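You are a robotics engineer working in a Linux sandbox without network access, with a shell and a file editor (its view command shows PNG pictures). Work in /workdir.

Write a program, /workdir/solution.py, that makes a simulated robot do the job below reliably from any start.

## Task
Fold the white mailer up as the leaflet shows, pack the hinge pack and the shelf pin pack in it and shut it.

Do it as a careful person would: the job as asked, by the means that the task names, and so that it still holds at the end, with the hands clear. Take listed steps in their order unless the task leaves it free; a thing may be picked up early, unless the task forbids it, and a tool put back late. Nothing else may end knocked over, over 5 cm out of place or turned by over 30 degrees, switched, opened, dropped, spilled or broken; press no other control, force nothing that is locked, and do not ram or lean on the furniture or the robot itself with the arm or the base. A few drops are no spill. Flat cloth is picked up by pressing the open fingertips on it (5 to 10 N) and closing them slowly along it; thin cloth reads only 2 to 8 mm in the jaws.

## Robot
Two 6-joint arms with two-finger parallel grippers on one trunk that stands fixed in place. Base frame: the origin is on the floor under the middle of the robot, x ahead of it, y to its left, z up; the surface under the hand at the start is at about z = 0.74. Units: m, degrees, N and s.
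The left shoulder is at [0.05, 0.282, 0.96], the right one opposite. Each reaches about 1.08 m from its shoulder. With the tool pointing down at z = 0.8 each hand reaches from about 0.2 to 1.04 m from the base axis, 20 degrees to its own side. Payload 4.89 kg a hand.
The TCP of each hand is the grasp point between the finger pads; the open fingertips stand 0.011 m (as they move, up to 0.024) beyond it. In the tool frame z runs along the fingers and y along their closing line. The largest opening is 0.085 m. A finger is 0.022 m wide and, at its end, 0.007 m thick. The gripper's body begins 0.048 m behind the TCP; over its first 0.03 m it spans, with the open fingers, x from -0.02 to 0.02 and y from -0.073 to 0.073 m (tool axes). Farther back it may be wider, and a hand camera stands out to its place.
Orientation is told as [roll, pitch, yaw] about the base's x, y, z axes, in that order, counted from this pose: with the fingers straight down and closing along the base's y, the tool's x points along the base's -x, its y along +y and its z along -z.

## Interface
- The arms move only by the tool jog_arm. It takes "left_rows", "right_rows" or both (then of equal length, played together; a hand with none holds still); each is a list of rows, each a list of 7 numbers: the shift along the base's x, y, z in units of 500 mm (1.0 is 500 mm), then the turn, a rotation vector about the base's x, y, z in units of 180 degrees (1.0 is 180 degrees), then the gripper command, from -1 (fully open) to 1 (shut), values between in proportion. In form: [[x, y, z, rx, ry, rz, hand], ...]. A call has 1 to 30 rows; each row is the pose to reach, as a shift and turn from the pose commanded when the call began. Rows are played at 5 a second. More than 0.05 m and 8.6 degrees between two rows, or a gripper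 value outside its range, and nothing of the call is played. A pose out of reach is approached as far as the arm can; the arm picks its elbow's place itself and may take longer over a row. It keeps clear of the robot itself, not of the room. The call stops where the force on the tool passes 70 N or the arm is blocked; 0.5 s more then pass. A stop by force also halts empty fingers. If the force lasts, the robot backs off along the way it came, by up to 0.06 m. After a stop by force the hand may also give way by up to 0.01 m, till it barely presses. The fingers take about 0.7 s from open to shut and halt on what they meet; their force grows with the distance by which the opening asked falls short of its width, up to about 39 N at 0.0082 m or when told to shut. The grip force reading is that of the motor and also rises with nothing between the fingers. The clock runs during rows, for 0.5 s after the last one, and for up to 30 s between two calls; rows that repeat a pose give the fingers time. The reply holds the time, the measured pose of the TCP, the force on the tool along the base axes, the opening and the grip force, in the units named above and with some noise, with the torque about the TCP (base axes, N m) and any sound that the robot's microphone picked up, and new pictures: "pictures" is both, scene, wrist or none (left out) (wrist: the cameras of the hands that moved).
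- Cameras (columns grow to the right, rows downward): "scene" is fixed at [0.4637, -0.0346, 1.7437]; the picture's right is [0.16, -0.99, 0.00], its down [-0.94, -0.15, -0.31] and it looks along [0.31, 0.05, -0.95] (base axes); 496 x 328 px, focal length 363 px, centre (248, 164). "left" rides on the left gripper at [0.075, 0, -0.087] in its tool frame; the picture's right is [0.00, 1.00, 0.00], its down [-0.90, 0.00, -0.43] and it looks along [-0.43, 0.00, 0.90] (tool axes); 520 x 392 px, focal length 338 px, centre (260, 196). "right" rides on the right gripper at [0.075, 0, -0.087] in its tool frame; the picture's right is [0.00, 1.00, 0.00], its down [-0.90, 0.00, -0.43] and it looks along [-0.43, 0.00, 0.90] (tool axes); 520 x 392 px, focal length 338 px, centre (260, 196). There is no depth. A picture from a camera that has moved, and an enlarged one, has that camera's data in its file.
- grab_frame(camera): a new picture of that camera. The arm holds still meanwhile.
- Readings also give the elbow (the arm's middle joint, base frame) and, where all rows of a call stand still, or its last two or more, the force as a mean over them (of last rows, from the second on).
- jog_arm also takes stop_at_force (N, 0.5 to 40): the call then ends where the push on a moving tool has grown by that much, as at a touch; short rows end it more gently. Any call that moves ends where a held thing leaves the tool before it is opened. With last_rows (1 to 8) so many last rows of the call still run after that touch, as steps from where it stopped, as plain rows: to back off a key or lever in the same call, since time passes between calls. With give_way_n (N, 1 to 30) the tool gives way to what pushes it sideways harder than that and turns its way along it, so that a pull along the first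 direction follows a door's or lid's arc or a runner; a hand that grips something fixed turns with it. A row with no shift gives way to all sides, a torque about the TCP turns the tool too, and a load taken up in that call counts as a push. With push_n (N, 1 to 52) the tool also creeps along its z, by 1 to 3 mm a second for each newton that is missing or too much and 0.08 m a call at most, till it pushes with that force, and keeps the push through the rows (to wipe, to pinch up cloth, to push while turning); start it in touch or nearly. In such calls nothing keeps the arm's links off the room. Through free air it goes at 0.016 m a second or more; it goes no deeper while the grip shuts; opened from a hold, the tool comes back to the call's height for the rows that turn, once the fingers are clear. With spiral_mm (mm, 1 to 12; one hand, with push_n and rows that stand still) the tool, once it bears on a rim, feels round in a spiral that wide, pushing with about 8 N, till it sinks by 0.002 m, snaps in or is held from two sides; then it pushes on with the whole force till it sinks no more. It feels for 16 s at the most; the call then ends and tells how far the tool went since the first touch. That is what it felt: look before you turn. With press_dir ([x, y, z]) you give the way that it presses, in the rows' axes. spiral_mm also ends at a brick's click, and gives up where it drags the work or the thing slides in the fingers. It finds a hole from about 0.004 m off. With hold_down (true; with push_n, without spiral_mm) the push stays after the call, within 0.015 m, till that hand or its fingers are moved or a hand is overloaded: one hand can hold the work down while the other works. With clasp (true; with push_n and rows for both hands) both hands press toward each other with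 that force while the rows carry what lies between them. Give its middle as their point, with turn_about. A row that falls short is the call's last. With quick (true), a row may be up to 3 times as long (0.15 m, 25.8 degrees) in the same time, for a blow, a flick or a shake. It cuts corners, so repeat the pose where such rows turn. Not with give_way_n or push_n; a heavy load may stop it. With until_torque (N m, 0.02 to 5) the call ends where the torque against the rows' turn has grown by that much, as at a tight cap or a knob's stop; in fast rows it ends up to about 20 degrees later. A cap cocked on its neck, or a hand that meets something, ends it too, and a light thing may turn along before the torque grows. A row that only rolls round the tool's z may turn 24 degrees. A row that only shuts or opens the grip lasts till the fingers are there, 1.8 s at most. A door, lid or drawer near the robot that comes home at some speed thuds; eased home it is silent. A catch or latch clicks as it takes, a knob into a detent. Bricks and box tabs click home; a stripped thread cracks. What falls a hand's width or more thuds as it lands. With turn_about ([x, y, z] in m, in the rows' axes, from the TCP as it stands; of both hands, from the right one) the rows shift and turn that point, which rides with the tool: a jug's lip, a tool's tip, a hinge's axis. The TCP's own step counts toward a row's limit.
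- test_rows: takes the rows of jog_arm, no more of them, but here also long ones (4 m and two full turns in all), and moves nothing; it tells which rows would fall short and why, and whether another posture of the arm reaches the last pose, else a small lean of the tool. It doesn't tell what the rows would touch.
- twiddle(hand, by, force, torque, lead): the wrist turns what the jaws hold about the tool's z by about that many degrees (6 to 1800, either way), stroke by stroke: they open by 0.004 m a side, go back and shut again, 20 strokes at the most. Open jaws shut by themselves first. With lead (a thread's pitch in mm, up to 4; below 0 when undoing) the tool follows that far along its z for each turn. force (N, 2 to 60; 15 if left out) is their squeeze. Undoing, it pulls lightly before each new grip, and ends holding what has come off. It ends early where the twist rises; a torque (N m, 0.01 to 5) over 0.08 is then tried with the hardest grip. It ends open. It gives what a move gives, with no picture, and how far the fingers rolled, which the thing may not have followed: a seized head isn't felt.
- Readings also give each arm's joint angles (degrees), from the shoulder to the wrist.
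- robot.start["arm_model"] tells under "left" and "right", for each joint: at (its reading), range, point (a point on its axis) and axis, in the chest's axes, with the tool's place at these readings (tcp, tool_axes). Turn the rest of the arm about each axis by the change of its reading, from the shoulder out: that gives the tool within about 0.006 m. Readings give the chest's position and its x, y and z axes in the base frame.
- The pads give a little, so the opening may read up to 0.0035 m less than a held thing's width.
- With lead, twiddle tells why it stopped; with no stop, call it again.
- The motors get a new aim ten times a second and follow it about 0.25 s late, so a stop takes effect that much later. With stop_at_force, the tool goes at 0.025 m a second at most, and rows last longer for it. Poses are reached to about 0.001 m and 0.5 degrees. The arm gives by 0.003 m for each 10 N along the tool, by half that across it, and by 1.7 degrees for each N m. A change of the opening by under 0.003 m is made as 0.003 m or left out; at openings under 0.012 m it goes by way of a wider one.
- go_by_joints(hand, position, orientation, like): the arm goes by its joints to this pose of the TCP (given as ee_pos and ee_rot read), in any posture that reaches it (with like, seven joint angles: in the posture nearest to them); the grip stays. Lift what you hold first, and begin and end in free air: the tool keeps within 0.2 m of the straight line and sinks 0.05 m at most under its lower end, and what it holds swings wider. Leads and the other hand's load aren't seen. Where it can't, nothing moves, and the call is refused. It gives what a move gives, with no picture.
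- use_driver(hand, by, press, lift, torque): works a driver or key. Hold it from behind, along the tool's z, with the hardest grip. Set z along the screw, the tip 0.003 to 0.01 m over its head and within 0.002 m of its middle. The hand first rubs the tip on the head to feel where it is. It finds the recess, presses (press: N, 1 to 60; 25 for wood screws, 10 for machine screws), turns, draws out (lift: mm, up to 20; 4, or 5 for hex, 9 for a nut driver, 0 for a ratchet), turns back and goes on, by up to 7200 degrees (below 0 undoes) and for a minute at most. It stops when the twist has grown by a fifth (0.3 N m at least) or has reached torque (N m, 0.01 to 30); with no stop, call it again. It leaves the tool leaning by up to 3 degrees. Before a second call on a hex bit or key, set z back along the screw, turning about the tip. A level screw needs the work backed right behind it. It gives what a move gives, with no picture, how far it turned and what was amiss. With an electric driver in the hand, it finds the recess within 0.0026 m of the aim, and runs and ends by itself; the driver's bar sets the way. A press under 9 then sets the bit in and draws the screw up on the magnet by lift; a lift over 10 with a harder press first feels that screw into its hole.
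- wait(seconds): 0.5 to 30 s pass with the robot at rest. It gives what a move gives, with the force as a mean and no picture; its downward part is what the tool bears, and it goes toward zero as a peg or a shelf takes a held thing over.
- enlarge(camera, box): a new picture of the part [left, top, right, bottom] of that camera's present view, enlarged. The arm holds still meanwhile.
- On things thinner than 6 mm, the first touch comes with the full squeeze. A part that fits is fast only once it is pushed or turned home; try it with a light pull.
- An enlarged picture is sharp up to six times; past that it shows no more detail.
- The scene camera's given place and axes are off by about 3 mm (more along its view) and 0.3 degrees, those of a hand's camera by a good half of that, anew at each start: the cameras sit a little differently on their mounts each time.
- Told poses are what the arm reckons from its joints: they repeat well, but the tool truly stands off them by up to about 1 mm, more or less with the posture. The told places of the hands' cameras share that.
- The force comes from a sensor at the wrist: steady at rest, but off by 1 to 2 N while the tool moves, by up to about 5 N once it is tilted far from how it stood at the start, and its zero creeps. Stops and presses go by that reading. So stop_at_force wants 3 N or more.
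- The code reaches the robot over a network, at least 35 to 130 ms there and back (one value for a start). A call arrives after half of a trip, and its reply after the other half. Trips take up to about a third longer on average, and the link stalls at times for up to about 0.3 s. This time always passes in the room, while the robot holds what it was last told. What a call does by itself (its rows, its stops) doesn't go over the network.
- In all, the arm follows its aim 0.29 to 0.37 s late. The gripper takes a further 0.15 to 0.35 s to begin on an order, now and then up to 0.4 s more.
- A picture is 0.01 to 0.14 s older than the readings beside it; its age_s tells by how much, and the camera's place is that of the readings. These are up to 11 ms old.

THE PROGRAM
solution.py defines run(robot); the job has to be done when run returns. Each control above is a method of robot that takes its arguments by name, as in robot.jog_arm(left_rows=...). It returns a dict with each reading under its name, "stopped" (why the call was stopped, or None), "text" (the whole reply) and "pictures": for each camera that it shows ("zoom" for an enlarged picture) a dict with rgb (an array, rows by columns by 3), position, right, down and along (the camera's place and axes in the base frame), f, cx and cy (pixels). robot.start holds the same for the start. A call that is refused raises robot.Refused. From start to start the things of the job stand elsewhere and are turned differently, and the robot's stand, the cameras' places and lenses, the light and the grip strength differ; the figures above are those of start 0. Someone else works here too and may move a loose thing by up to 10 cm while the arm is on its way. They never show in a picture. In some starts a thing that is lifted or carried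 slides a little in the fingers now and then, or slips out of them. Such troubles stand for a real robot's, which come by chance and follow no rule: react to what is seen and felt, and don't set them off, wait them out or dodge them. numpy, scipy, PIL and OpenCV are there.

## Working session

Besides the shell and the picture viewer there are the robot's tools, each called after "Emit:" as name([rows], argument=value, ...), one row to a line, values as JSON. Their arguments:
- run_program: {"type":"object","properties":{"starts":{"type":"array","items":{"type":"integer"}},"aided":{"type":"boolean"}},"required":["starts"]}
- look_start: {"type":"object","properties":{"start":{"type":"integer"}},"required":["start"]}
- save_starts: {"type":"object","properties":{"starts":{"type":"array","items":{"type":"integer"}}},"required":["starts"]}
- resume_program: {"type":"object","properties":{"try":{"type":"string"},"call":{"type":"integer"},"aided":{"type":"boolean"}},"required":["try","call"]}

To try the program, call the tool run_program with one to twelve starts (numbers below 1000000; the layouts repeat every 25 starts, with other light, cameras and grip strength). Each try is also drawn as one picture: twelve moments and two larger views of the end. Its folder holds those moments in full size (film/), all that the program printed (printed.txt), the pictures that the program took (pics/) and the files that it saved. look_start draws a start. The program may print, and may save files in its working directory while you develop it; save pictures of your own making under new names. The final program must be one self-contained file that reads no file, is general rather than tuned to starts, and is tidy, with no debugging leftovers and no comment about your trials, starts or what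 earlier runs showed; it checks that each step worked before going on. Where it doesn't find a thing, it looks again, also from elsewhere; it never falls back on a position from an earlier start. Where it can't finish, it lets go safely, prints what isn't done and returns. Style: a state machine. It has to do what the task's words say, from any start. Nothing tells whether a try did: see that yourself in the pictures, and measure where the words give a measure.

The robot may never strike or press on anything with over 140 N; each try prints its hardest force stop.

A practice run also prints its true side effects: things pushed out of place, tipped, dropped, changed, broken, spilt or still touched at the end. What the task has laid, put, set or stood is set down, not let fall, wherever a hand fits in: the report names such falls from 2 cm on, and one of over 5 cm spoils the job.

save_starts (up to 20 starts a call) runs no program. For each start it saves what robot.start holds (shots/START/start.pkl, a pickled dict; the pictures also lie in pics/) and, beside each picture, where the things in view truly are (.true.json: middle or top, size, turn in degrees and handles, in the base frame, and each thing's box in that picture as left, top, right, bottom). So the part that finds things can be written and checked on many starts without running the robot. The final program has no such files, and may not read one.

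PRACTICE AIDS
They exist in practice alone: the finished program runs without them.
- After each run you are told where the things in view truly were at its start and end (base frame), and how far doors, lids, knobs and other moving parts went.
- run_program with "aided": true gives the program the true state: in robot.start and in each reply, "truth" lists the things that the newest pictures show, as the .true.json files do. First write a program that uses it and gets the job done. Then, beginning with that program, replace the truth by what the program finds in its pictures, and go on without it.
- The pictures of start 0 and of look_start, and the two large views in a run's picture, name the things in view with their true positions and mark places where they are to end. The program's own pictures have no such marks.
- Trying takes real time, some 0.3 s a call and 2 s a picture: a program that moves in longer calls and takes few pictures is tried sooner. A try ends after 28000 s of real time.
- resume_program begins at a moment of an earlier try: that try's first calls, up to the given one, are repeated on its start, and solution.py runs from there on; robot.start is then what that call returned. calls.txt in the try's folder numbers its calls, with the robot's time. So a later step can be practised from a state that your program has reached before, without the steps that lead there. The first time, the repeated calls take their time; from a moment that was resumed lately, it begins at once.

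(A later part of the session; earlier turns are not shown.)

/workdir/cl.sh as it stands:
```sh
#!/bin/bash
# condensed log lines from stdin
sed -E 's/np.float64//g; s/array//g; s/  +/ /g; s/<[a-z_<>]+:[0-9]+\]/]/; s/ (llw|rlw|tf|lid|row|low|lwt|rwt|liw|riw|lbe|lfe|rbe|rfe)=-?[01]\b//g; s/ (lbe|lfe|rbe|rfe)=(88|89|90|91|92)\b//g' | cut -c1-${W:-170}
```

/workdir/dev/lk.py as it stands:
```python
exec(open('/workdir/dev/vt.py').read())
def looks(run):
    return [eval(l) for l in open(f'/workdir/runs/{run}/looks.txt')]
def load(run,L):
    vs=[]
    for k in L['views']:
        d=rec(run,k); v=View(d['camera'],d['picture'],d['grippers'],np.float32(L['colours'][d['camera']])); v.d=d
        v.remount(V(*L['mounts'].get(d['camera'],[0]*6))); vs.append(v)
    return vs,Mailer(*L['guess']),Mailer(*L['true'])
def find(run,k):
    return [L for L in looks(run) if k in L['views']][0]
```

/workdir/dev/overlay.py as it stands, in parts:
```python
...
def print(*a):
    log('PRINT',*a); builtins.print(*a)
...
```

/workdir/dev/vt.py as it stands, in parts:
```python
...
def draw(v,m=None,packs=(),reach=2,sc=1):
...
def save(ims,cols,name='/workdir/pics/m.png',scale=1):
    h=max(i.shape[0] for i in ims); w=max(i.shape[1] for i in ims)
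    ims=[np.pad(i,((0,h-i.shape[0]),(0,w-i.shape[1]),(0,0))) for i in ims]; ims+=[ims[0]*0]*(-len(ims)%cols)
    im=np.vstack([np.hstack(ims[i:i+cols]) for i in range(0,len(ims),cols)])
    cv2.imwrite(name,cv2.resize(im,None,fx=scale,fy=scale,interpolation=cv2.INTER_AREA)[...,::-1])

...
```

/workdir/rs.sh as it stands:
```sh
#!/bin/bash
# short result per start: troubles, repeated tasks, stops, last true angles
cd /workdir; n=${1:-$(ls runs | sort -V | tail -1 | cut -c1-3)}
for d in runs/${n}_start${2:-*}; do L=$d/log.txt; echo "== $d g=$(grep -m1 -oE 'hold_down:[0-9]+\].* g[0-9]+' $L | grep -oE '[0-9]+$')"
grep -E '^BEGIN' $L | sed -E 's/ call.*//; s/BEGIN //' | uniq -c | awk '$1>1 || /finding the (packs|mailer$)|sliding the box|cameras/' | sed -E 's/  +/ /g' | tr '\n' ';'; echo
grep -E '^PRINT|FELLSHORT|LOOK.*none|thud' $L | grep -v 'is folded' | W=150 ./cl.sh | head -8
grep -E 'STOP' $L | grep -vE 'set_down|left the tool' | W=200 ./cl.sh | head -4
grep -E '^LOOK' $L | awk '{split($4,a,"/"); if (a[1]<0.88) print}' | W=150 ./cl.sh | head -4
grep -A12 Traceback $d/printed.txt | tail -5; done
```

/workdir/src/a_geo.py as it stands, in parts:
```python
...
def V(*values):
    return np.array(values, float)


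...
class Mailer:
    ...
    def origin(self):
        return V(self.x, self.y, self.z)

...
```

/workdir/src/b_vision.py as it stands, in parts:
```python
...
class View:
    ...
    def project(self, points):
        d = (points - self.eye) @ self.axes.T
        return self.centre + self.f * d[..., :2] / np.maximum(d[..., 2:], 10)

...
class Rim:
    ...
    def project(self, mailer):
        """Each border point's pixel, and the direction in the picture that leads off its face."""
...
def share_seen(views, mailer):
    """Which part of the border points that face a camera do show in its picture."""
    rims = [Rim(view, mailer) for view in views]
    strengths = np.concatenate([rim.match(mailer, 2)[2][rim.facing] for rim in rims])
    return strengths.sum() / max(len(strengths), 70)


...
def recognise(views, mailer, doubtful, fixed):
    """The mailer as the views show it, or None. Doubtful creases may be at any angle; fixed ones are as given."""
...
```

Emit:
run_program(starts=[45,75,76,77,78,79,81,82], aided=true)

```text
start 45: the program ran to its end; ended at 539 s after 252 calls; force stops 0; side effects: none; picture: runs/068_start45/film.png
truly, at the start (base frame, m): white mailer middle [0.761, 0.031, 0.741], turned -66.0 degrees; hinge pack middle [0.664, 0.257, 0.749], turned 173.0 degrees; white mailer inside top [0.765, 0.032, 0.743], turned -66.0 degrees; shelf pin pack middle [0.754, -0.288, 0.749], turned -93.0 degrees; white mailer left inner wall middle [0.686, 0.199, 0.741], turned to 0.0 degrees (shut 90.0, open 0.0); white mailer right front ear middle [0.739, -0.107, 0.741], turned to -0.0 degrees (shut 90.0, open 0.0); white mailer left wall top middle [0.698, 0.172, 0.741], turned to -0.0 degrees (shut 90.0, open 0.0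); white mailer left outer wall middle [0.71, 0.145, 0.741], turned to -0.0 degrees (shut 90.0, open 0.0); white mailer left back ear middle [0.783, 0.169, 0.741], turned to 0.0 degrees (shut 90.0, open 0.0); white mailer front wall middle [0.69, -0.001, 0.741], turned to 0.0 degrees (shut 90.0, open 0.0); white mailer left lid wing middle [0.86, 0.191, 0.741], turned to 0.0 degrees (shut 90.0, open 0.0); white mailer left front ear middle [0.643, 0.107, 0.741], turned to -0.0 degrees (shut 90.0, open 0.0); white mailer right wall top middle [0.824, -0.111, 0.741], turned to -0.0 degrees (shut 90.0, open 0.0); white mailer right inner wall middle [0.836, -0.137, 0.741], turned to 0.0 degrees (shut 90.0, open 0.0); white mailer right outer wall middle [0.812, -0.083, 0.741], turned to -0.0 degrees (shut 90.0, open 0.0)
truly, at the end (base frame, m): white mailer middle [0.644, -0.004, 0.741], turned -92.0 degrees; white mailer right wall top middle [0.641, -0.1, 0.794], turned to 92.0 degrees (shut 90.0, open 0.0); white mailer lid middle [0.644, -0.004, 0.792], turned to 91.4 degrees (shut 90.0, open 0.0); white mailer right lid wing middle [0.642, -0.09, 0.773], turned to 95.3 degrees (shut 90.0, open 0.0); white mailer right inner wall middle [0.641, -0.096, 0.769], turned to 87.2 degrees (shut 90.0, open 0.0); white mailer right outer wall middle [0.641, -0.103, 0.768], turned to 89.5 degrees (shut 90.0, open 0.0); white mailer left wall top middle [0.646, 0.091, 0.794], turned to 93.6 degrees (shut 90.0, open 0.0); white mailer front wall middle [0.592, -0.003, 0.768], turned to 89.2 degrees (shut 90.0, open 0.0); white mailer tuck flap middle [0.595, -0.003, 0.767], turned to 88.1 degrees (shut 90.0, open 0.0); white mailer left front ear middle [0.617, 0.092, 0.767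], turned to 89.4 degrees (shut 90.0, open 0.0); white mailer back wall middle [0.695, -0.006, 0.768], turned to 91.3 degrees (shut 90.0, open 0.0); white mailer left lid wing middle [0.647, 0.081, 0.773], turned to 95.6 degrees (shut 90.0, open 0.0); white mailer left inner wall middle [0.646, 0.087, 0.768], turned to 85.6 degrees (shut 90.0, open 0.0); white mailer left outer wall middle [0.646, 0.094, 0.768], turned to 89.5 degrees (shut 90.0, open 0.0)
truly, parts that move: white mailer left inner wall turns from 90 (shut) to 0 (open) degrees: 0 at the start, 0 to 109 on the way, 85.6 at the end; white mailer right front ear turns from 90 (shut) to 0 (open) degrees: -0 at the start, -36.7 to 164.1 on the way, 89.4 at the end; white mailer left wall top turns from 90 (shut) to 0 (open) degrees: -0 at the start, -0 to 98.4 on the way, 93.6 at the end; white mailer left outer wall turns from 90 (shut) to 0 (open) degrees: -0 at the start, -0 to 90.5 on the way, 89.5 at the end; white mailer left back ear turns from 90 (shut) to 0 (open) degrees: 0 at the start, -5.9 to 160.5 on the way, 89.4 at the end; white mailer front wall turns from 90 (shut) to 0 (open) degrees: 0 at the start, -2.2 to 148.9 on the way, 89.2 at the end; white mailer left lid wing turns from 90 (shut) to 0 (open) degrees: 0 at the start, 0 to 163.3 on the way, 95.6 at the end; white mailer left front ear turns from 90 (shut) to 0 (open) degrees: -0 at the start, -36.7 to 163.3 on the way, 89.4 at the end
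The mailer is folded, packed and shut.

start 75: the program ran to its end; ended at 537 s after 265 calls; force stops 0; side effects: none; picture: runs/068_start75/film.png
truly, at the start (base frame, m): white mailer middle [0.789, 0.016, 0.741], turned -127.0 degrees; hinge pack middle [0.84, 0.315, 0.749], turned 48.0 degrees; white mailer inside top [0.792, 0.014, 0.743], turned -127.0 degrees; shelf pin pack middle [0.735, -0.278, 0.749], turned -173.0 degrees; white mailer right inner wall middle [0.678, -0.131, 0.741], turned to 0.0 degrees (shut 90.0, open 0.0); white mailer right wall top middle [0.696, -0.108, 0.741], turned to -0.0 degrees (shut 90.0, open 0.0); white mailer right outer wall middle [0.714, -0.084, 0.741], turned to -0.0 degrees (shut 90.0, open 0.0); white mailer left front ear middle [0.798, 0.156, 0.741], turned to -0.0 degrees (shut 90.0, open 0.0); white mailer right front ear middle [0.657, -0.031, 0.741], turned to -0.0 degrees (shut 90.0, open 0.0); white mailer right back ear middle [0.78, -0.123, 0.741], turned to 0.0 degrees (shut 90.0, open 0.0); white mailer front wall middle [0.726, 0.063, 0.741], turned to 0.0 degrees (shut 90.0, open 0.0); white mailer right lid wing middle [0.849, -0.162, 0.741], turned to 0.0 degrees (shut 90.0, open 0.0); white mailer left outer wall middle [0.864, 0.116, 0.741], turned to -0.0 degrees (shut 90.0, open 0.0); white mailer left wall top middle [0.881, 0.14, 0.741], turned to -0.0 degrees (shut 90.0, open 0.0); white mailer left inner wall middle [0.899, 0.163, 0.741], turned to 0.0 degrees (shut 90.0, open 0.0)
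truly, at the end (base frame, m): white mailer middle [0.695, -0.001, 0.741], turned -93.0 degrees; white mailer right wall top middle [0.689, -0.096, 0.794], turned to 92.1 degrees (shut 90.0, open 0.0); white mailer lid middle [0.695, -0.001, 0.792], turned to 91.4 degrees (shut 90.0, open 0.0); white mailer right lid wing middle [0.691, -0.086, 0.773], turned to 95.1 degrees (shut 90.0, open 0.0); white mailer right inner wall middle [0.69, -0.092, 0.769], turned to 87.1 degrees (shut 90.0, open 0.0); white mailer right outer wall middle [0.689, -0.099, 0.768], turned to 89.5 degrees (shut 90.0, open 0.0); white mailer left wall top middle [0.7, 0.094, 0.794], turned to 92.2 degrees (shut 90.0, open 0.0); white mailer front wall middle [0.643, 0.002, 0.768], turned to 89.2 degrees (shut 90.0, open 0.0); white mailer tuck flap middle [0.646, 0.002, 0.767], turned to 88.1 degrees (shut 90.0, open 0.0); white mailer left front ear middle [0.67, 0.096, 0.767], turned to 89.4 degrees (shut 90.0, open 0.0); white mailer back wall middle [0.746, -0.004, 0.768], turned to 91.2 degrees (shut 90.0, open 0.0); white mailer left lid wing middle [0.7, 0.084, 0.773], turned to 96.5 degrees (shut 90.0, open 0.0); white mailer left inner wall middle [0.7, 0.09, 0.769], turned to 87.0 degrees (shut 90.0, open 0.0); white mailer left outer wall middle [0.7, 0.097, 0.768], turned to 89.5 degrees (shut 90.0, open 0.0)
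truly, parts that move: white mailer right inner wall turns from 90 (shut) to 0 (open) degrees: 0 at the start, 0 to 109.4 on the way, 87.1 at the end; white mailer right wall top turns from 90 (shut) to 0 (open) degrees: -0 at the start, -0 to 98.4 on the way, 92.1 at the end; white mailer right outer wall turns from 90 (shut) to 0 (open) degrees: -0 at the start, -0 to 90.5 on the way, 89.5 at the end; white mailer left front ear turns from 90 (shut) to 0 (open) degrees: -0 at the start, -40.7 to 165 on the way, 89.4 at the end; white mailer right front ear turns from 90 (shut) to 0 (open) degrees: -0 at the start, -40.7 to 161.2 on the way, 89.4 at the end; white mailer right back ear turns from 90 (shut) to 0 (open) degrees: 0 at the start, -5.8 to 163.1 on the way, 89.4 at the end; white mailer front wall turns from 90 (shut) to 0 (open) degrees: 0 at the start, -2.3 to 149.9 on the way, 89.2 at the end; white mailer right lid wing turns from 90 (shut) to 0 (open) degrees: 0 at the start, 0 to 164.5 on the way, 95.1 at the end
In "make_room", the hinge pack is no longer where it was.
In "make_room", the hinge pack is no longer where it was.
The mailer is folded, packed and shut.

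start 76: the program ran to its end; ended at 524 s after 241 calls; force stops 0; side effects: none; picture: runs/068_start76/film.png
truly, at the start (base frame, m): white mailer middle [0.667, 0.011, 0.741], turned -76.0 degrees; hinge pack middle [0.775, 0.277, 0.749], turned -5.0 degrees; white mailer inside top [0.671, 0.012, 0.743], turned -76.0 degrees; shelf pin pack middle [0.895, -0.24, 0.749], turned 44.0 degrees; white mailer right inner wall middle [0.711, -0.167, 0.741], turned to 0.0 degrees (shut 90.0, open 0.0); white mailer right front ear middle [0.621, -0.121, 0.741], turned to -0.0 degrees (shut 90.0, open 0.0); white mailer right wall top middle [0.704, -0.139, 0.741], turned to -0.0 degrees (shut 90.0, open 0.0); white mailer left inner wall middle [0.624, 0.19, 0.741], turned to 0.0 degrees (shut 90.0, open 0.0); white mailer right outer wall middle [0.697, -0.11, 0.741], turned to -0.0 degrees (shut 90.0, open 0.0); white mailer left wall top middle [0.631, 0.162, 0.741], turned to -0.0 degrees (shut 90.0, open 0.0); white mailer left outer wall middle [0.638, 0.133, 0.741], turned to -0.0 degrees (shut 90.0, open 0.0); white mailer left front ear middle [0.565, 0.107, 0.741], turned to -0.0 degrees (shut 90.0, open 0.0); white mailer right back ear middle [0.77, -0.085, 0.741], turned to 0.0 degrees (shut 90.0, open 0.0); white mailer left back ear middle [0.714, 0.143, 0.741], turned to 0.0 degrees (shut 90.0, open 0.0); white mailer front wall middle [0.592, -0.007, 0.741], turned to 0.0 degrees (shut 90.0, open 0.0); white mailer left lid wing middle [0.793, 0.151, 0.741], turned to 0.0 degrees (shut 90.0, open 0.0)
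truly, at the end (base frame, m): white mailer middle [0.647, 0.0, 0.741], turned -91.0 degrees; shelf pin pack middle [0.65, -0.03, 0.752], turned -1.0 degrees; white mailer right wall top middle [0.645, -0.095, 0.794], turned to 92.4 degrees (shut 90.0, open 0.0); white mailer lid middle [0.647, 0.0, 0.792], turned to 91.3 degrees (shut 90.0, open 0.0); white mailer right lid wing middle [0.646, -0.086, 0.773], turned to 94.1 degrees (shut 90.0, open 0.0); white mailer right inner wall middle [0.645, -0.091, 0.769], turned to 86.8 degrees (shut 90.0, open 0.0); white mailer right outer wall middle [0.645, -0.099, 0.768], turned to 89.5 degrees (shut 90.0, open 0.0); white mailer left wall top middle [0.648, 0.095, 0.794], turned to 93.9 degrees (shut 90.0, open 0.0); white mailer front wall middle [0.595, 0.001, 0.768], turned to 89.1 degrees (shut 90.0, open 0.0); white mailer tuck flap middle [0.598, 0.001, 0.767], turned to 88.2 degrees (shut 90.0, open 0.0); white mailer left front ear middle [0.619, 0.096, 0.767], turned to 89.4 degrees (shut 90.0, open 0.0); white mailer back wall middle [0.698, -0.001, 0.768], turned to 91.4 degrees (shut 90.0, open 0.0); white mailer left lid wing middle [0.649, 0.085, 0.773], turned to 97.1 degrees (shut 90.0, open 0.0); white mailer left inner wall middle [0.648, 0.091, 0.768], turned to 85.3 degrees (shut 90.0, open 0.0); white mailer left outer wall middle [0.648, 0.098, 0.768], turned to 89.5 degrees (shut 90.0, open 0.0)
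truly, parts that move: white mailer right inner wall turns from 90 (shut) to 0 (open) degrees: 0 at the start, 0 to 108.6 on the way, 86.8 at the end; white mailer right front ear turns from 90 (shut) to 0 (open) degrees: -0 at the start, -46 to 163.4 on the way, 89.4 at the end; white mailer right wall top turns from 90 (shut) to 0 (open) degrees: -0 at the start, -0 to 98.8 on the way, 92.4 at the end; white mailer left inner wall turns from 90 (shut) to 0 (open) degrees: 0 at the start, 0 to 109.3 on the way, 85.3 at the end; white mailer right outer wall turns from 90 (shut) to 0 (open) degrees: -0 at the start, -0 to 90.5 on the way, 89.5 at the end; white mailer left wall top turns from 90 (shut) to 0 (open) degrees: -0 at the start, -0 to 98.9 on the way, 93.9 at the end; white mailer left outer wall turns from 90 (shut) to 0 (open) degrees: -0 at the start, -0 to 90.5 on the way, 89.5 at the end; white mailer left front ear turns from 90 (shut) to 0 (open) degrees: -0 at the start, -46 to 162.7 on the way, 89.4 at the end
The mailer is folded, packed and shut.

start 77: the program ran to its end; ended at 555 s after 269 calls; force stops 0; side effects: none; picture: runs/068_start77/film.png
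truly, at the start (base frame, m): white mailer middle [0.772, -0.094, 0.741], turned -150.0 degrees; hinge pack middle [0.934, 0.307, 0.749], turned -57.0 degrees; white mailer inside top [0.774, -0.097, 0.743], turned -150.0 degrees; shelf pin pack middle [0.672, -0.311, 0.749], turned 5.0 degrees; white mailer right lid wing middle [0.756, -0.281, 0.741], turned to 0.0 degrees (shut 90.0, open 0.0); white mailer right back ear middle [0.708, -0.218, 0.741], turned to 0.0 degrees (shut 90.0, open 0.0); white mailer right inner wall middle [0.612, -0.185, 0.741], turned to -0.0 degrees (shut 90.0, open 0.0); white mailer right wall top middle [0.637, -0.171, 0.741], turned to -0.0 degrees (shut 90.0, open 0.0); white mailer lid middle [0.848, -0.228, 0.741], turned to -0.0 degrees (shut 90.0, open 0.0); white mailer tuck flap middle [0.884, -0.291, 0.741], turned to -0.0 degrees (shut 90.0, open 0.0); white mailer right outer wall middle [0.663, -0.156, 0.741], turned to -0.0 degrees (shut 90.0, open 0.0); white mailer left front ear middle [0.835, 0.031, 0.741], turned to -0.0 degrees (shut 90.0, open 0.0); white mailer back wall middle [0.81, -0.162, 0.741], turned to -0.0 degrees (shut 90.0, open 0.0); white mailer front wall middle [0.733, -0.026, 0.741], turned to 0.0 degrees (shut 90.0, open 0.0); white mailer right front ear middle [0.632, -0.085, 0.741], turned to -0.0 degrees (shut 90.0, open 0.0); white mailer left outer wall middle [0.88, -0.032, 0.741], turned to -0.0 degrees (shut 90.0, open 0.0)
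truly, at the end (base frame, m): white mailer middle [0.698, 0.0, 0.741], turned -89.0 degrees; hinge pack middle [0.702, 0.029, 0.752], turned 1.0 degrees; white mailer right wall top middle [0.699, -0.095, 0.794], turned to 91.4 degrees (shut 90.0, open 0.0); white mailer lid middle [0.698, 0.0, 0.792], turned to 91.3 degrees (shut 90.0, open 0.0); white mailer right lid wing middle [0.7, -0.085, 0.773], turned to 94.5 degrees (shut 90.0, open 0.0); white mailer right inner wall middle [0.699, -0.091, 0.769], turned to 87.8 degrees (shut 90.0, open 0.0); white mailer right outer wall middle [0.699, -0.098, 0.768], turned to 89.5 degrees (shut 90.0, open 0.0); white mailer left wall top middle [0.696, 0.096, 0.794], turned to 92.1 degrees (shut 90.0, open 0.0); white mailer front wall middle [0.646, 0.0, 0.768], turned to 89.1 degrees (shut 90.0, open 0.0); white mailer tuck flap middle [0.649, 0.0, 0.767], turned to 88.2 degrees (shut 90.0, open 0.0); white mailer left front ear middle [0.667, 0.095, 0.767], turned to 89.4 degrees (shut 90.0, open 0.0); white mailer back wall middle [0.749, 0.001, 0.768], turned to 91.4 degrees (shut 90.0, open 0.0); white mailer left lid wing middle [0.697, 0.085, 0.773], turned to 96.2 degrees (shut 90.0, open 0.0); white mailer left inner wall middle [0.696, 0.092, 0.769], turned to 87.1 degrees (shut 90.0, open 0.0); white mailer left outer wall middle [0.696, 0.099, 0.768], turned to 89.5 degrees (shut 90.0, open 0.0)
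truly, parts that move: white mailer right lid wing turns from 90 (shut) to 0 (open) degrees: 0 at the start, 0 to 165.3 on the way, 94.5 at the end; white mailer right back ear turns from 90 (shut) to 0 (open) degrees: 0 at the start, -6.2 to 161.4 on the way, 89.4 at the end; white mailer right inner wall turns from 90 (shut) to 0 (open) degrees: -0 at the start, -0 to 110 on the way, 87.8 at the end; white mailer right wall top turns from 90 (shut) to 0 (open) degrees: -0 at the start, -0 to 98.7 on the way, 91.4 at the end; white mailer lid turns from 90 (shut) to 0 (open) degrees: -0 at the start, -28.9 to 91.3 on the way, 91.3 at the end; white mailer tuck flap turns from 90 (shut) to 0 (open) degrees: -0 at the start, -4.9 to 118.2 on the way, 88.2 at the end; white mailer right outer wall turns from 90 (shut) to 0 (open) degrees: -0 at the start, -0 to 90.5 on the way, 89.5 at the end; white mailer left front ear turns from 90 (shut) to 0 (open) degrees: -0 at the start, -36 to 165.3 on the way, 89.4 at the end
The mailer is folded, packed and shut.

start 78: the program ran to its end; ended at 554 s after 260 calls; force stops 0; side effects: none; picture: runs/068_start78/film.png
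truly, at the start (base frame, m): white mailer middle [0.777, 0.101, 0.741], turned -136.0 degrees; hinge pack middle [0.626, 0.276, 0.749], turned -171.0 degrees; white mailer inside top [0.78, 0.098, 0.743], turned -136.0 degrees; shelf pin pack middle [0.728, -0.237, 0.749], turned -144.0 degrees; white mailer left front ear middle [0.809, 0.237, 0.741], turned to -0.0 degrees (shut 90.0, open 0.0); white mailer right lid wing middle [0.807, -0.085, 0.741], turned to 0.0 degrees (shut 90.0, open 0.0); white mailer right inner wall middle [0.644, -0.026, 0.741], turned to 0.0 degrees (shut 90.0, open 0.0); white mailer front wall middle [0.723, 0.157, 0.741], turned to 0.0 degrees (shut 90.0, open 0.0); white mailer right back ear middle [0.745, -0.036, 0.741], turned to 0.0 degrees (shut 90.0, open 0.0); white mailer right wall top middle [0.665, -0.006, 0.741], turned to -0.0 degrees (shut 90.0, open 0.0); white mailer right outer wall middle [0.687, 0.014, 0.741], turned to -0.0 degrees (shut 90.0, open 0.0); white mailer left outer wall middle [0.867, 0.187, 0.741], turned to -0.0 degrees (shut 90.0, open 0.0); white mailer left wall top middle [0.889, 0.208, 0.741], turned to -0.0 degrees (shut 90.0, open 0.0); white mailer left inner wall middle [0.91, 0.228, 0.741], turned to 0.0 degrees (shut 90.0, open 0.0); white mailer right front ear middle [0.639, 0.075, 0.741], turned to -0.0 degrees (shut 90.0, open 0.0); white mailer lid middle [0.884, -0.011, 0.741], turned to -0.0 degrees (shut 90.0, open 0.0)
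truly, at the end (base frame, m): white mailer middle [0.643, 0.003, 0.741], turned -89.0 degrees; white mailer right wall top middle [0.644, -0.092, 0.794], turned to 92.2 degrees (shut 90.0, open 0.0); white mailer lid middle [0.644, 0.003, 0.792], turned to 91.4 degrees (shut 90.0, open 0.0); white mailer right lid wing middle [0.645, -0.082, 0.773], turned to 94.8 degrees (shut 90.0, open 0.0); white mailer right inner wall middle [0.644, -0.088, 0.769], turned to 87.0 degrees (shut 90.0, open 0.0); white mailer right outer wall middle [0.644, -0.095, 0.768], turned to 89.5 degrees (shut 90.0, open 0.0); white mailer left wall top middle [0.642, 0.098, 0.794], turned to 93.5 degrees (shut 90.0, open 0.0); white mailer front wall middle [0.591, 0.003, 0.768], turned to 89.2 degrees (shut 90.0, open 0.0); white mailer tuck flap middle [0.594, 0.003, 0.767], turned to 88.1 degrees (shut 90.0, open 0.0); white mailer left front ear middle [0.613, 0.098, 0.767], turned to 89.4 degrees (shut 90.0, open 0.0); white mailer back wall middle [0.694, 0.004, 0.768], turned to 91.3 degrees (shut 90.0, open 0.0); white mailer left lid wing middle [0.643, 0.088, 0.773], turned to 96.2 degrees (shut 90.0, open 0.0); white mailer left inner wall middle [0.642, 0.095, 0.768], turned to 85.7 degrees (shut 90.0, open 0.0); white mailer left outer wall middle [0.642, 0.102, 0.768], turned to 89.5 degrees (shut 90.0, open 0.0)
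truly, parts that move: white mailer left front ear turns from 90 (shut) to 0 (open) degrees: -0 at the start, -36.1 to 164.2 on the way, 89.4 at the end; white mailer right lid wing turns from 90 (shut) to 0 (open) degrees: 0 at the start, 0 to 162.6 on the way, 94.8 at the end; white mailer right inner wall turns from 90 (shut) to 0 (open) degrees: 0 at the start, 0 to 109.5 on the way, 87 at the end; white mailer front wall turns from 90 (shut) to 0 (open) degrees: 0 at the start, -2 to 148.7 on the way, 89.2 at the end; white mailer right back ear turns from 90 (shut) to 0 (open) degrees: 0 at the start, -7 to 160.4 on the way, 89.4 at the end; white mailer right wall top turns from 90 (shut) to 0 (open) degrees: -0 at the start, -0 to 99 on the way, 92.2 at the end; white mailer right outer wall turns from 90 (shut) to 0 (open) degrees: -0 at the start, -0 to 90.5 on the way, 89.5 at the end; white mailer left outer wall turns from 90 (shut) to 0 (open) degrees: -0 at the start, -0 to 90.5 on the way, 89.5 at the end
The mailer is folded, packed and shut.

start 79: the program ran to its end; ended at 532 s after 260 calls; force stops 0; side effects: none; picture: runs/068_start79/film.png
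truly, at the start (base frame, m): white mailer middle [0.732, -0.009, 0.741], turned 148.0 degrees; hinge pack middle [0.765, 0.38, 0.749], turned 3.0 degrees; white mailer inside top [0.73, -0.012, 0.743], turned 148.0 degrees; shelf pin pack middle [0.971, -0.128, 0.749], turned 83.0 degrees; white mailer tuck flap middle [0.611, -0.201, 0.741], turned to -0.0 degrees (shut 90.0, open 0.0); white mailer left lid wing middle [0.739, -0.197, 0.741], turned to 0.0 degrees (shut 90.0, open 0.0); white mailer lid middle [0.65, -0.14, 0.741], turned to -0.0 degrees (shut 90.0, open 0.0); white mailer right inner wall middle [0.577, 0.089, 0.741], turned to 0.0 degrees (shut 90.0, open 0.0); white mailer right front ear middle [0.674, 0.118, 0.741], turned to -0.0 degrees (shut 90.0, open 0.0); white mailer right wall top middle [0.602, 0.074, 0.741], turned to -0.0 degrees (shut 90.0, open 0.0); white mailer right lid wing middle [0.56, -0.084, 0.741], turned to 0.0 degrees (shut 90.0, open 0.0); white mailer left back ear middle [0.791, -0.136, 0.741], turned to 0.0 degrees (shut 90.0, open 0.0); white mailer back wall middle [0.691, -0.075, 0.741], turned to -0.0 degrees (shut 90.0, open 0.0); white mailer right outer wall middle [0.627, 0.058, 0.741], turned to -0.0 degrees (shut 90.0, open 0.0); white mailer right back ear middle [0.592, -0.011, 0.741], turned to 0.0 degrees (shut 90.0, open 0.0); white mailer left outer wall middle [0.838, -0.076, 0.741], turned to -0.0 degrees (shut 90.0, open 0.0)
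truly, at the end (base frame, m): white mailer middle [0.645, -0.006, 0.741], turned -93.0 degrees; white mailer right wall top middle [0.641, -0.101, 0.794], turned to 91.0 degrees (shut 90.0, open 0.0); white mailer lid middle [0.645, -0.006, 0.792], turned to 91.3 degrees (shut 90.0, open 0.0); white mailer right lid wing middle [0.642, -0.091, 0.773], turned to 94.0 degrees (shut 90.0, open 0.0); white mailer right inner wall middle [0.641, -0.097, 0.769], turned to 88.3 degrees (shut 90.0, open 0.0); white mailer right outer wall middle [0.641, -0.104, 0.768], turned to 89.5 degrees (shut 90.0, open 0.0); white mailer left wall top middle [0.649, 0.089, 0.794], turned to 92.2 degrees (shut 90.0, open 0.0); white mailer front wall middle [0.593, -0.003, 0.768], turned to 89.1 degrees (shut 90.0, open 0.0); white mailer tuck flap middle [0.596, -0.004, 0.767], turned to 88.2 degrees (shut 90.0, open 0.0); white mailer left front ear middle [0.62, 0.091, 0.767], turned to 89.4 degrees (shut 90.0, open 0.0); white mailer back wall middle [0.696, -0.008, 0.768], turned to 91.3 degrees (shut 90.0, open 0.0); white mailer left lid wing middle [0.649, 0.079, 0.773], turned to 95.4 degrees (shut 90.0, open 0.0); white mailer left inner wall middle [0.649, 0.086, 0.769], turned to 87.1 degrees (shut 90.0, open 0.0); white mailer left outer wall middle [0.649, 0.093, 0.768], turned to 89.5 degrees (shut 90.0, open 0.0)
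truly, parts that move: white mailer tuck flap turns from 90 (shut) to 0 (open) degrees: -0 at the start, -4 to 119 on the way, 88.2 at the end; white mailer left lid wing turns from 90 (shut) to 0 (open) degrees: 0 at the start, 0 to 163.2 on the way, 95.4 at the end; white mailer lid turns from 90 (shut) to 0 (open) degrees: -0 at the start, -29.5 to 91.3 on the way, 91.3 at the end; white mailer right inner wall turns from 90 (shut) to 0 (open) degrees: 0 at the start, 0 to 108.7 on the way, 88.3 at the end; white mailer right front ear turns from 90 (shut) to 0 (open) degrees: -0 at the start, -42.7 to 162.1 on the way, 89.4 at the end; white mailer right wall top turns from 90 (shut) to 0 (open) degrees: -0 at the start, -0 to 99.2 on the way, 91 at the end; white mailer right lid wing turns from 90 (shut) to 0 (open) degrees: 0 at the start, 0 to 163.9 on the way, 94 at the end; white mailer left back ear turns from 90 (shut) to 0 (open) degrees: 0 at the start, -5.5 to 161.7 on the way, 89.4 at the end
The mailer is folded, packed and shut.

start 81: the program ran to its end; ended at 542 s after 245 calls; force stops 0; side effects: none; picture: runs/068_start81/film.png
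truly, at the start (base frame, m): white mailer middle [0.799, 0.161, 0.741], turned -156.0 degrees; hinge pack middle [0.676, 0.368, 0.749], turned -108.0 degrees; white mailer inside top [0.801, 0.158, 0.743], turned -156.0 degrees; shelf pin pack middle [0.802, -0.16, 0.749], turned -2.0 degrees; white mailer right lid wing middle [0.764, -0.023, 0.741], turned to 0.0 degrees (shut 90.0, open 0.0); white mailer right inner wall middle [0.631, 0.088, 0.741], turned to 0.0 degrees (shut 90.0, open 0.0); white mailer right back ear middle [0.722, 0.044, 0.741], turned to 0.0 degrees (shut 90.0, open 0.0); white mailer right wall top middle [0.657, 0.099, 0.741], turned to -0.0 degrees (shut 90.0, open 0.0); white mailer right front ear middle [0.661, 0.185, 0.741], turned to -0.0 degrees (shut 90.0, open 0.0); white mailer right outer wall middle [0.685, 0.111, 0.741], turned to -0.0 degrees (shut 90.0, open 0.0); white mailer front wall middle [0.768, 0.233, 0.741], turned to 0.0 degrees (shut 90.0, open 0.0)
truly, at the end (base frame, m): white mailer middle [0.65, -0.004, 0.741], turned -94.0 degrees; white mailer right wall top middle [0.644, -0.099, 0.794], turned to 91.8 degrees (shut 90.0, open 0.0); white mailer lid middle [0.651, -0.004, 0.792], turned to 91.3 degrees (shut 90.0, open 0.0); white mailer right lid wing middle [0.645, -0.089, 0.773], turned to 95.7 degrees (shut 90.0, open 0.0); white mailer right inner wall middle [0.644, -0.095, 0.769], turned to 87.4 degrees (shut 90.0, open 0.0); white mailer right outer wall middle [0.644, -0.102, 0.768], turned to 89.5 degrees (shut 90.0, open 0.0); white mailer left wall top middle [0.657, 0.091, 0.794], turned to 93.7 degrees (shut 90.0, open 0.0); white mailer front wall middle [0.599, 0.0, 0.768],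 turned to 89.2 degrees (shut 90.0, open 0.0); white mailer tuck flap middle [0.602, -0.001, 0.767], turned to 88.2 degrees (shut 90.0, open 0.0); white mailer left front ear middle [0.627, 0.093, 0.767], turned to 89.4 degrees (shut 90.0, open 0.0); white mailer back wall middle [0.701, -0.007, 0.768], turned to 91.3 degrees (shut 90.0, open 0.0); white mailer left lid wing middle [0.657, 0.082, 0.773], turned to 93.3 degrees (shut 90.0, open 0.0); white mailer left inner wall middle [0.657, 0.087, 0.768], turned to 85.5 degrees (shut 90.0, open 0.0); white mailer left outer wall middle [0.657, 0.094, 0.768], turned to 89.5 degrees (shut 90.0, open 0.0)
truly, parts that move: white mailer right lid wing turns from 90 (shut) to 0 (open) degrees: 0 at the start, 0 to 167.1 on the way, 95.7 at the end; white mailer right inner wall turns from 90 (shut) to 0 (open) degrees: 0 at the start, 0 to 109.2 on the way, 87.4 at the end; white mailer right back ear turns from 90 (shut) to 0 (open) degrees: 0 at the start, -5.2 to 158.9 on the way, 89.4 at the end; white mailer right wall top turns from 90 (shut) to 0 (open) degrees: -0 at the start, -0 to 98.7 on the way, 91.8 at the end; white mailer right front ear turns from 90 (shut) to 0 (open) degrees: -0 at the start, -34.4 to 164.1 on the way, 89.4 at the end; white mailer right outer wall turns from 90 (shut) to 0 (open) degrees: -0 at the start, -0 to 90.5 on the way, 89.5 at the end; white mailer front wall turns from 90 (shut) to 0 (open) degrees: 0 at the start, -2.1 to 148.4 on the way, 89.2 at the end; white mailer left front ear turns from 90 (shut) to 0 (open) degrees: -0 at the start, -34.4 to 163.3 on the way, 89.4 at the end
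The mailer is folded, packed and shut.

start 82: the program ran to its end; ended at 532 s after 249 calls; force stops 0; side effects: none; picture: runs/068_start82/film.png
truly, at the start (base frame, m): white mailer middle [0.591, 0.133, 0.741], turned -89.0 degrees; hinge pack middle [0.771, 0.345, 0.749], turned 156.0 degrees; white mailer inside top [0.595, 0.134, 0.743], turned -89.0 degrees; shelf pin pack middle [0.861, -0.042, 0.749], turned 48.0 degrees; white mailer right inner wall middle [0.594, -0.05, 0.741], turned to 0.0 degrees (shut 90.0, open 0.0); white mailer right wall top middle [0.593, -0.021, 0.741], turned to 0.0 degrees (shut 90.0, open 0.0); white mailer left front ear middle [0.513, 0.25, 0.741], turned to -0.0 degrees (shut 90.0, open 0.0); white mailer left inner wall middle [0.588, 0.317, 0.741], turned to 0.0 degrees (shut 90.0, open 0.0); white mailer left wall top middle [0.589, 0.288, 0.741], turned to 0.0 degrees (shut 90.0, open 0.0); white mailer left outer wall middle [0.589, 0.258, 0.741], turned to -0.0 degrees (shut 90.0, open 0.0); white mailer right outer wall middle [0.593, 0.008, 0.741], turned to -0.0 degrees (shut 90.0, open 0.0); white mailer right back ear middle [0.669, 0.017, 0.741], turned to 0.0 degrees (shut 90.0, open 0.0); white mailer right front ear middle [0.516, 0.015, 0.741], turned to -0.0 degrees (shut 90.0, open 0.0); white mailer left back ear middle [0.666, 0.252, 0.741], turned to 0.0 degrees (shut 90.0, open 0.0); white mailer front wall middle [0.513, 0.132, 0.741], turned to -0.0 degrees (shut 90.0, open 0.0); white mailer right lid wing middle [0.748, 0.03, 0.741], turned to 0.0 degrees (shut 90.0, open 0.0)
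truly, at the end (base frame, m): white mailer middle [0.589, 0.013, 0.741], turned -93.0 degrees; hinge pack middle [0.594, 0.042, 0.752], turned 176.0 degrees; white mailer inside top [0.593, 0.012, 0.743], turned -93.0 degrees; white mailer right wall top middle [0.584, -0.082, 0.794], turned to 91.8 degrees (shut 90.0, open 0.0); white mailer lid middle [0.59, 0.013, 0.792], turned to 91.3 degrees (shut 90.0, open 0.0); white mailer right lid wing middle [0.585, -0.072, 0.773], turned to 95.4 degrees (shut 90.0, open 0.0); white mailer right inner wall middle [0.584, -0.079, 0.769], turned to 87.4 degrees (shut 90.0, open 0.0); white mailer right outer wall middle [0.584, -0.086, 0.768], turned to 89.5 degrees (shut 90.0, open 0.0); white mailer left wall top middle [0.595, 0.108, 0.794], turned to 92.9 degrees (shut 90.0, open 0.0); white mailer front wall middle [0.538, 0.016, 0.768], turned to 89.1 degrees (shut 90.0, open 0.0); white mailer tuck flap middle [0.541, 0.015, 0.767], turned to 88.2 degrees (shut 90.0, open 0.0); white mailer left front ear middle [0.565, 0.109, 0.767], turned to 89.4 degrees (shut 90.0, open 0.0); white mailer back wall middle [0.64, 0.01, 0.768], turned to 91.3 degrees (shut 90.0, open 0.0); white mailer left lid wing middle [0.595, 0.098, 0.773], turned to 95.4 degrees (shut 90.0, open 0.0); white mailer left inner wall middle [0.595, 0.104, 0.768], turned to 86.3 degrees (shut 90.0, open 0.0); white mailer left outer wall middle [0.595, 0.111, 0.768], turned to 89.5 degrees (shut 90.0, open 0.0)
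truly, parts that move: white mailer right inner wall turns from 90 (shut) to 0 (open) degrees: 0 at the start, 0 to 108.9 on the way, 87.4 at the end; white mailer right wall top turns from 90 (shut) to 0 (open) degrees: 0 at the start, 0 to 98.4 on the way, 91.8 at the end; white mailer left front ear turns from 90 (shut) to 0 (open) degrees: -0 at the start, -37.2 to 166.5 on the way, 89.4 at the end; white mailer left inner wall turns from 90 (shut) to 0 (open) degrees: 0 at the start, 0 to 108 on the way, 86.3 at the end; white mailer left wall top turns from 90 (shut) to 0 (open) degrees: 0 at the start, 0 to 98.9 on the way, 92.9 at the end; white mailer left outer wall turns from 90 (shut) to 0 (open) degrees: -0 at the start, -0 to 90.5 on the way, 89.5 at the end; white mailer right outer wall turns from 90 (shut) to 0 (open) degrees: -0 at the start, -0 to 90.5 on the way, 89.5 at the end; white mailer right back ear turns from 90 (shut) to 0 (open) degrees: 0 at the start, -5.5 to 161.5 on the way, 89.4 at the end
The mailer is folded, packed and shut.
```

```bash
cd /workdir && ./rs.sh 068; grep -E '^(PACK|BEGIN|PRINT)' runs/068_start75/log.txt | head -24 | cut -c1-170 | sed 's/np.float64//g'; for d in runs/068_*; do grep -oE ' F [-0-9.,]+' $d/log.txt | sed 's/ F //' | awk -F, '{m=sqrt($1^2+$2^2+$3^2); if (m>M) M=m} END {printf "%.0f ", M}'; done
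```

```text
== runs/068_start45 g=
 4 sliding the blank to the edge;
== runs/068_start75 g=
 2 moving the hinge pack aside; 4 sliding the blank to the edge;
PRINT In "make_room", the hinge pack is no longer where it was.
PRINT In "make_room", the hinge pack is no longer where it was.
== runs/068_start76 g=
 1 finding the packs; 2 sliding the blank to the edge;
== runs/068_start77 g=
 1 finding the packs; 6 sliding the blank to the edge;
== runs/068_start78 g=
 5 sliding the blank to the edge;
== runs/068_start79 g=
 2 finding the packs; 4 sliding the blank to the edge;
[30 18s pick:1184] r:-4.5,-63.3,250.2 F 0.6,-0.8,0.7 w85.2 g0 | @-252,86,1 y148 FELLSHORT
== runs/068_start81 g=
 5 sliding the blank to the edge;
LOOK [23, 24] 0.87/533 err [1.2 0.1 0.5] guess [-1.7 1.5 2.3] fw=85/87 lfe=-15/-16 rfe=-15/-16 
LOOK [29, 30] 0.80/554 err [ 0.7 0.1 -0.4] guess [-0.9 0.5 -0.5] bw=88/88 fw=90/89 row=88/90 riw=90/87 low=88/88 lwt=90/94 
LOOK [33, 34] 0.82/526 err [ 0.8 -0. -0.5] guess [ 0.7 -0.9 -0.4] riw=90/87 lwt=90/94 
LOOK [37, 38] 0.77/521 err [ 1.6 1.1 -0.8] guess [ 0.8 -0. -0.5] riw=90/87 lwt=90/94 
== runs/068_start82 g=
 1 finding the packs; 3 sliding the blank to the edge;
LOOK [35, 36] 0.86/545 err [-0.5 2. -1. ] guess [-0.7 0.8 -0.8] riw=90/87 lwt=90/94 
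BEGIN finding the mailer and the table call 0
PACK hinge 2 (array([1.5, 0.2]), -0.9, 18.0) ([0.84, 0.315, 0.749], 48.0, 0)
PACK shelf 2 none ([0.735, -0.278, 0.749], -173.0, 0)
PACK shelf 3 (array([-0. ,  2.3]), 0.3, 18.0) ([0.735, -0.278, 0.749], -173.0, 0)
BEGIN moving the hinge pack aside call 5
PACK hinge 4 (array([2.7, 4. ]), -0.3, 18.0) ([0.84, 0.315, 0.749], 48.0, 0)
PACK hinge 5 (array([16.8, -1.4]), -2.1, 18.0) ([0.793, 0.332, 0.749], 58.0, 0)
PRINT In "make_room", the hinge pack is no longer where it was.
BEGIN moving the shelf pin pack aside call 12
PACK shelf 6 (array([0.2, 1.6]), 0.3, 18.0) ([0.735, -0.278, 0.749], -173.0, 0)
PACK shelf 7 (array([-0. ,  1.9]), 0.5, 18.0) ([0.735, -0.278, 0.749], -173.0, 0)
PACK shelf 8 (array([0.7, 1.3]), -0.4, 18.0) ([0.712, -0.385, 0.749], 180.0, 0)
BEGIN moving the hinge pack aside call 27
PACK hinge 9 (array([2. , 4.6]), -0.1, 18.0) ([0.766, 0.342, 0.749], 60.0, 0)
PRINT In "make_room", the hinge pack is no longer where it was.
BEGIN moving the hinge pack aside call 33
PACK hinge 10 (array([2.3, 4.7]), -0.0, 18.0) ([0.766, 0.342, 0.749], 60.0, 0)
PACK hinge 11 (array([2.2, 4.2]), -0.3, 18.0) ([0.766, 0.342, 0.749], 60.0, 0)
PACK hinge 12 (array([3.8, 1.1]), 0.0, 18.0) ([0.707, 0.385, 0.749], 0.0, 0)
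BEGIN sliding the blank to the edge call 51
BEGIN sliding the blank to the edge call 58
BEGIN sliding the blank to the edge call 65
BEGIN sliding the blank to the edge call 72
BEGIN raising the back wall call 82
30 31 29 26 28 28 31 27 
```

View /workdir/runs/068_start82/film.png

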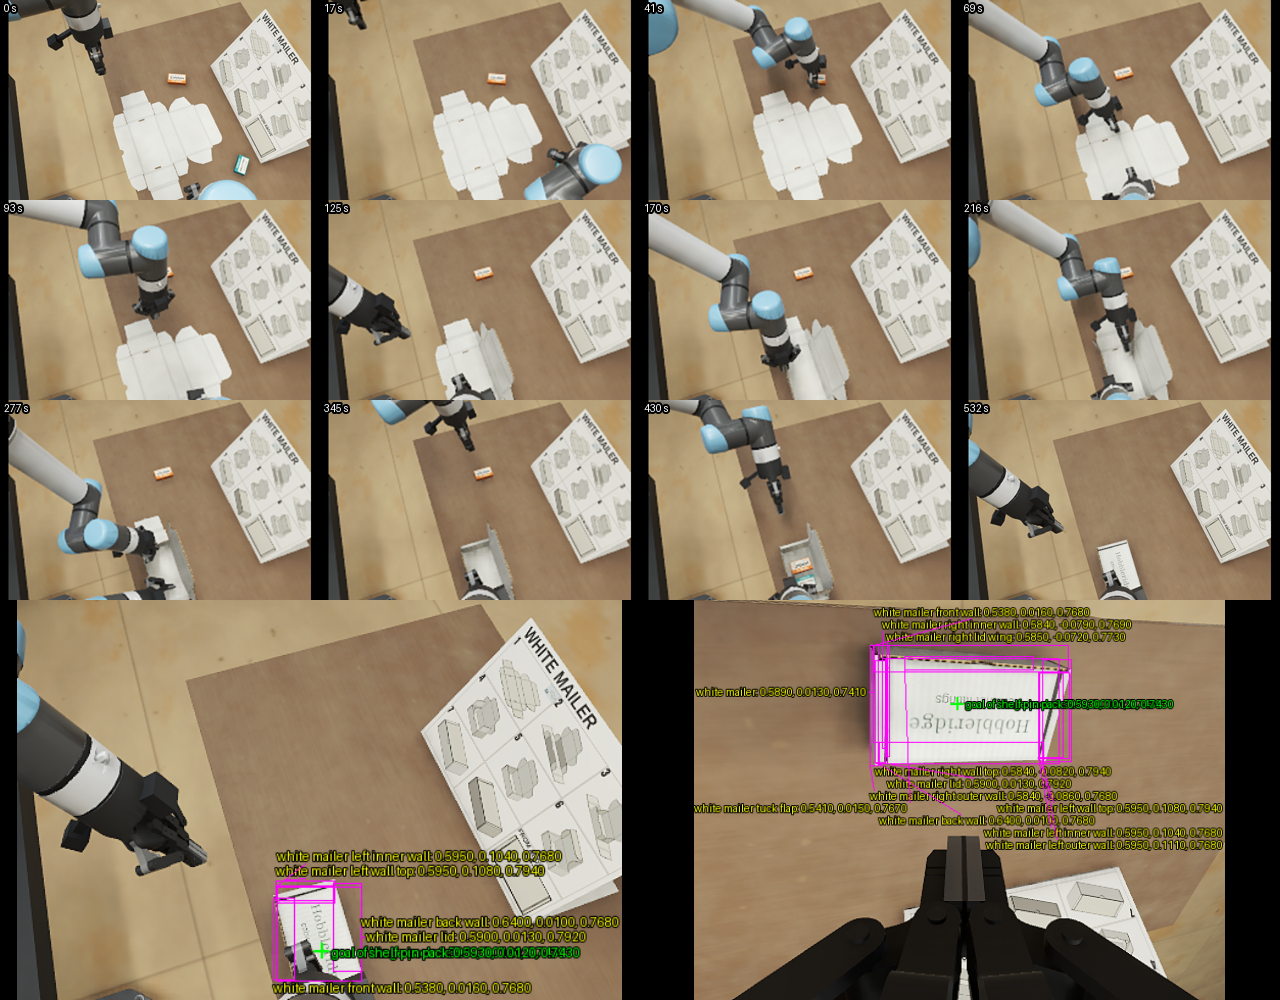

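```bash
cd /workdir && grep -E '^LOOK' runs/068_start81/log.txt | awk '{print $2,$3,$4}' | tr '\n' ' '; cat > dev/t6.py <<'EOF'
exec(open('/workdir/dev/lk.py').read())
import sys
run=sys.argv[1]; ims=[]
for k in sys.argv[2:]:
    L=find(run,int(k)); vs,g,t=load(run,L)
    m=recognise(vs,g,L['doubtful'],set(L['fixed'])) or t; print(share_seen(vs,m),[share_seen([v],m) for v in vs],[v.full_step for v in vs],L['colours'],{k:V(*x) for k,x in L['mounts'].items()})
    for v in vs:
        c=(v.project(m.origin()+(0,0,70))*2).astype(int); x,y=max(c[0]-260,0),max(c[1]-230,0)
        ims+=[draw(v,m,sc=2)[y:y+460,x:x+520]]
        p=cv2.resize(np.uint8(np.clip(v.pale/v.full_step*40+60,0,255)),None,fx=2,fy=2)
        if k==sys.argv[2]: ims+=[np.dstack([p[y:y+460,x:x+520]]*3)]
save(ims,3)
EOF
python3 dev/t6.py 068_start81 37 29
```

```text
[7] 0.98/182 err [9] 0.99/198 err [11] 1.00/192 err [13] 0.98/209 err [15] 0.95/190 err [17] 1.00/196 err [21, 22] 0.98/481 [23, 24] 0.87/533 [25, 26] 0.91/547 [27, 28] 0.89/540 [29, 30] 0.80/554 [33, 34] 0.82/526 [37, 38] 0.77/521 [39, 40] 0.89/537 [41, 42] 0.88/556 [43, 44] 0.91/577 [45, 46] 0.89/485 0.76512253 [np.float32(0.7161313), np.float32(0.82337683)] [np.float32(19.456789), np.float32(22.852018)] {'scene': [147.85546875, 121.9921875, 88.798828125], 'left': [126.9765625, 98.7890625, 68.0166015625], 'right': [136.06103515625, 100.0, 66.8125]} {'left': array([ 0.1, -0.7, -4.9,  0.1, -0.3, -0.1]), 'right': array([-0.9,  1.2, -0.2,  0.1,  0.1, -0.1])}
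0.7955018 [np.float32(0.77698994), np.float32(0.8158368)] [np.float32(19.456789), np.float32(22.852018)] {'scene': [147.85546875, 121.9921875, 88.798828125], 'left': [126.9765625, 98.7890625, 68.0166015625], 'right': [136.06103515625, 100.0, 66.8125]} {'left': array([ 0.1, -0.7, -4.9,  0.1, -0.3, -0.1]), 'right': array([-0.9,  1.2, -0.2,  0.1,  0.1, -0.1])}
```

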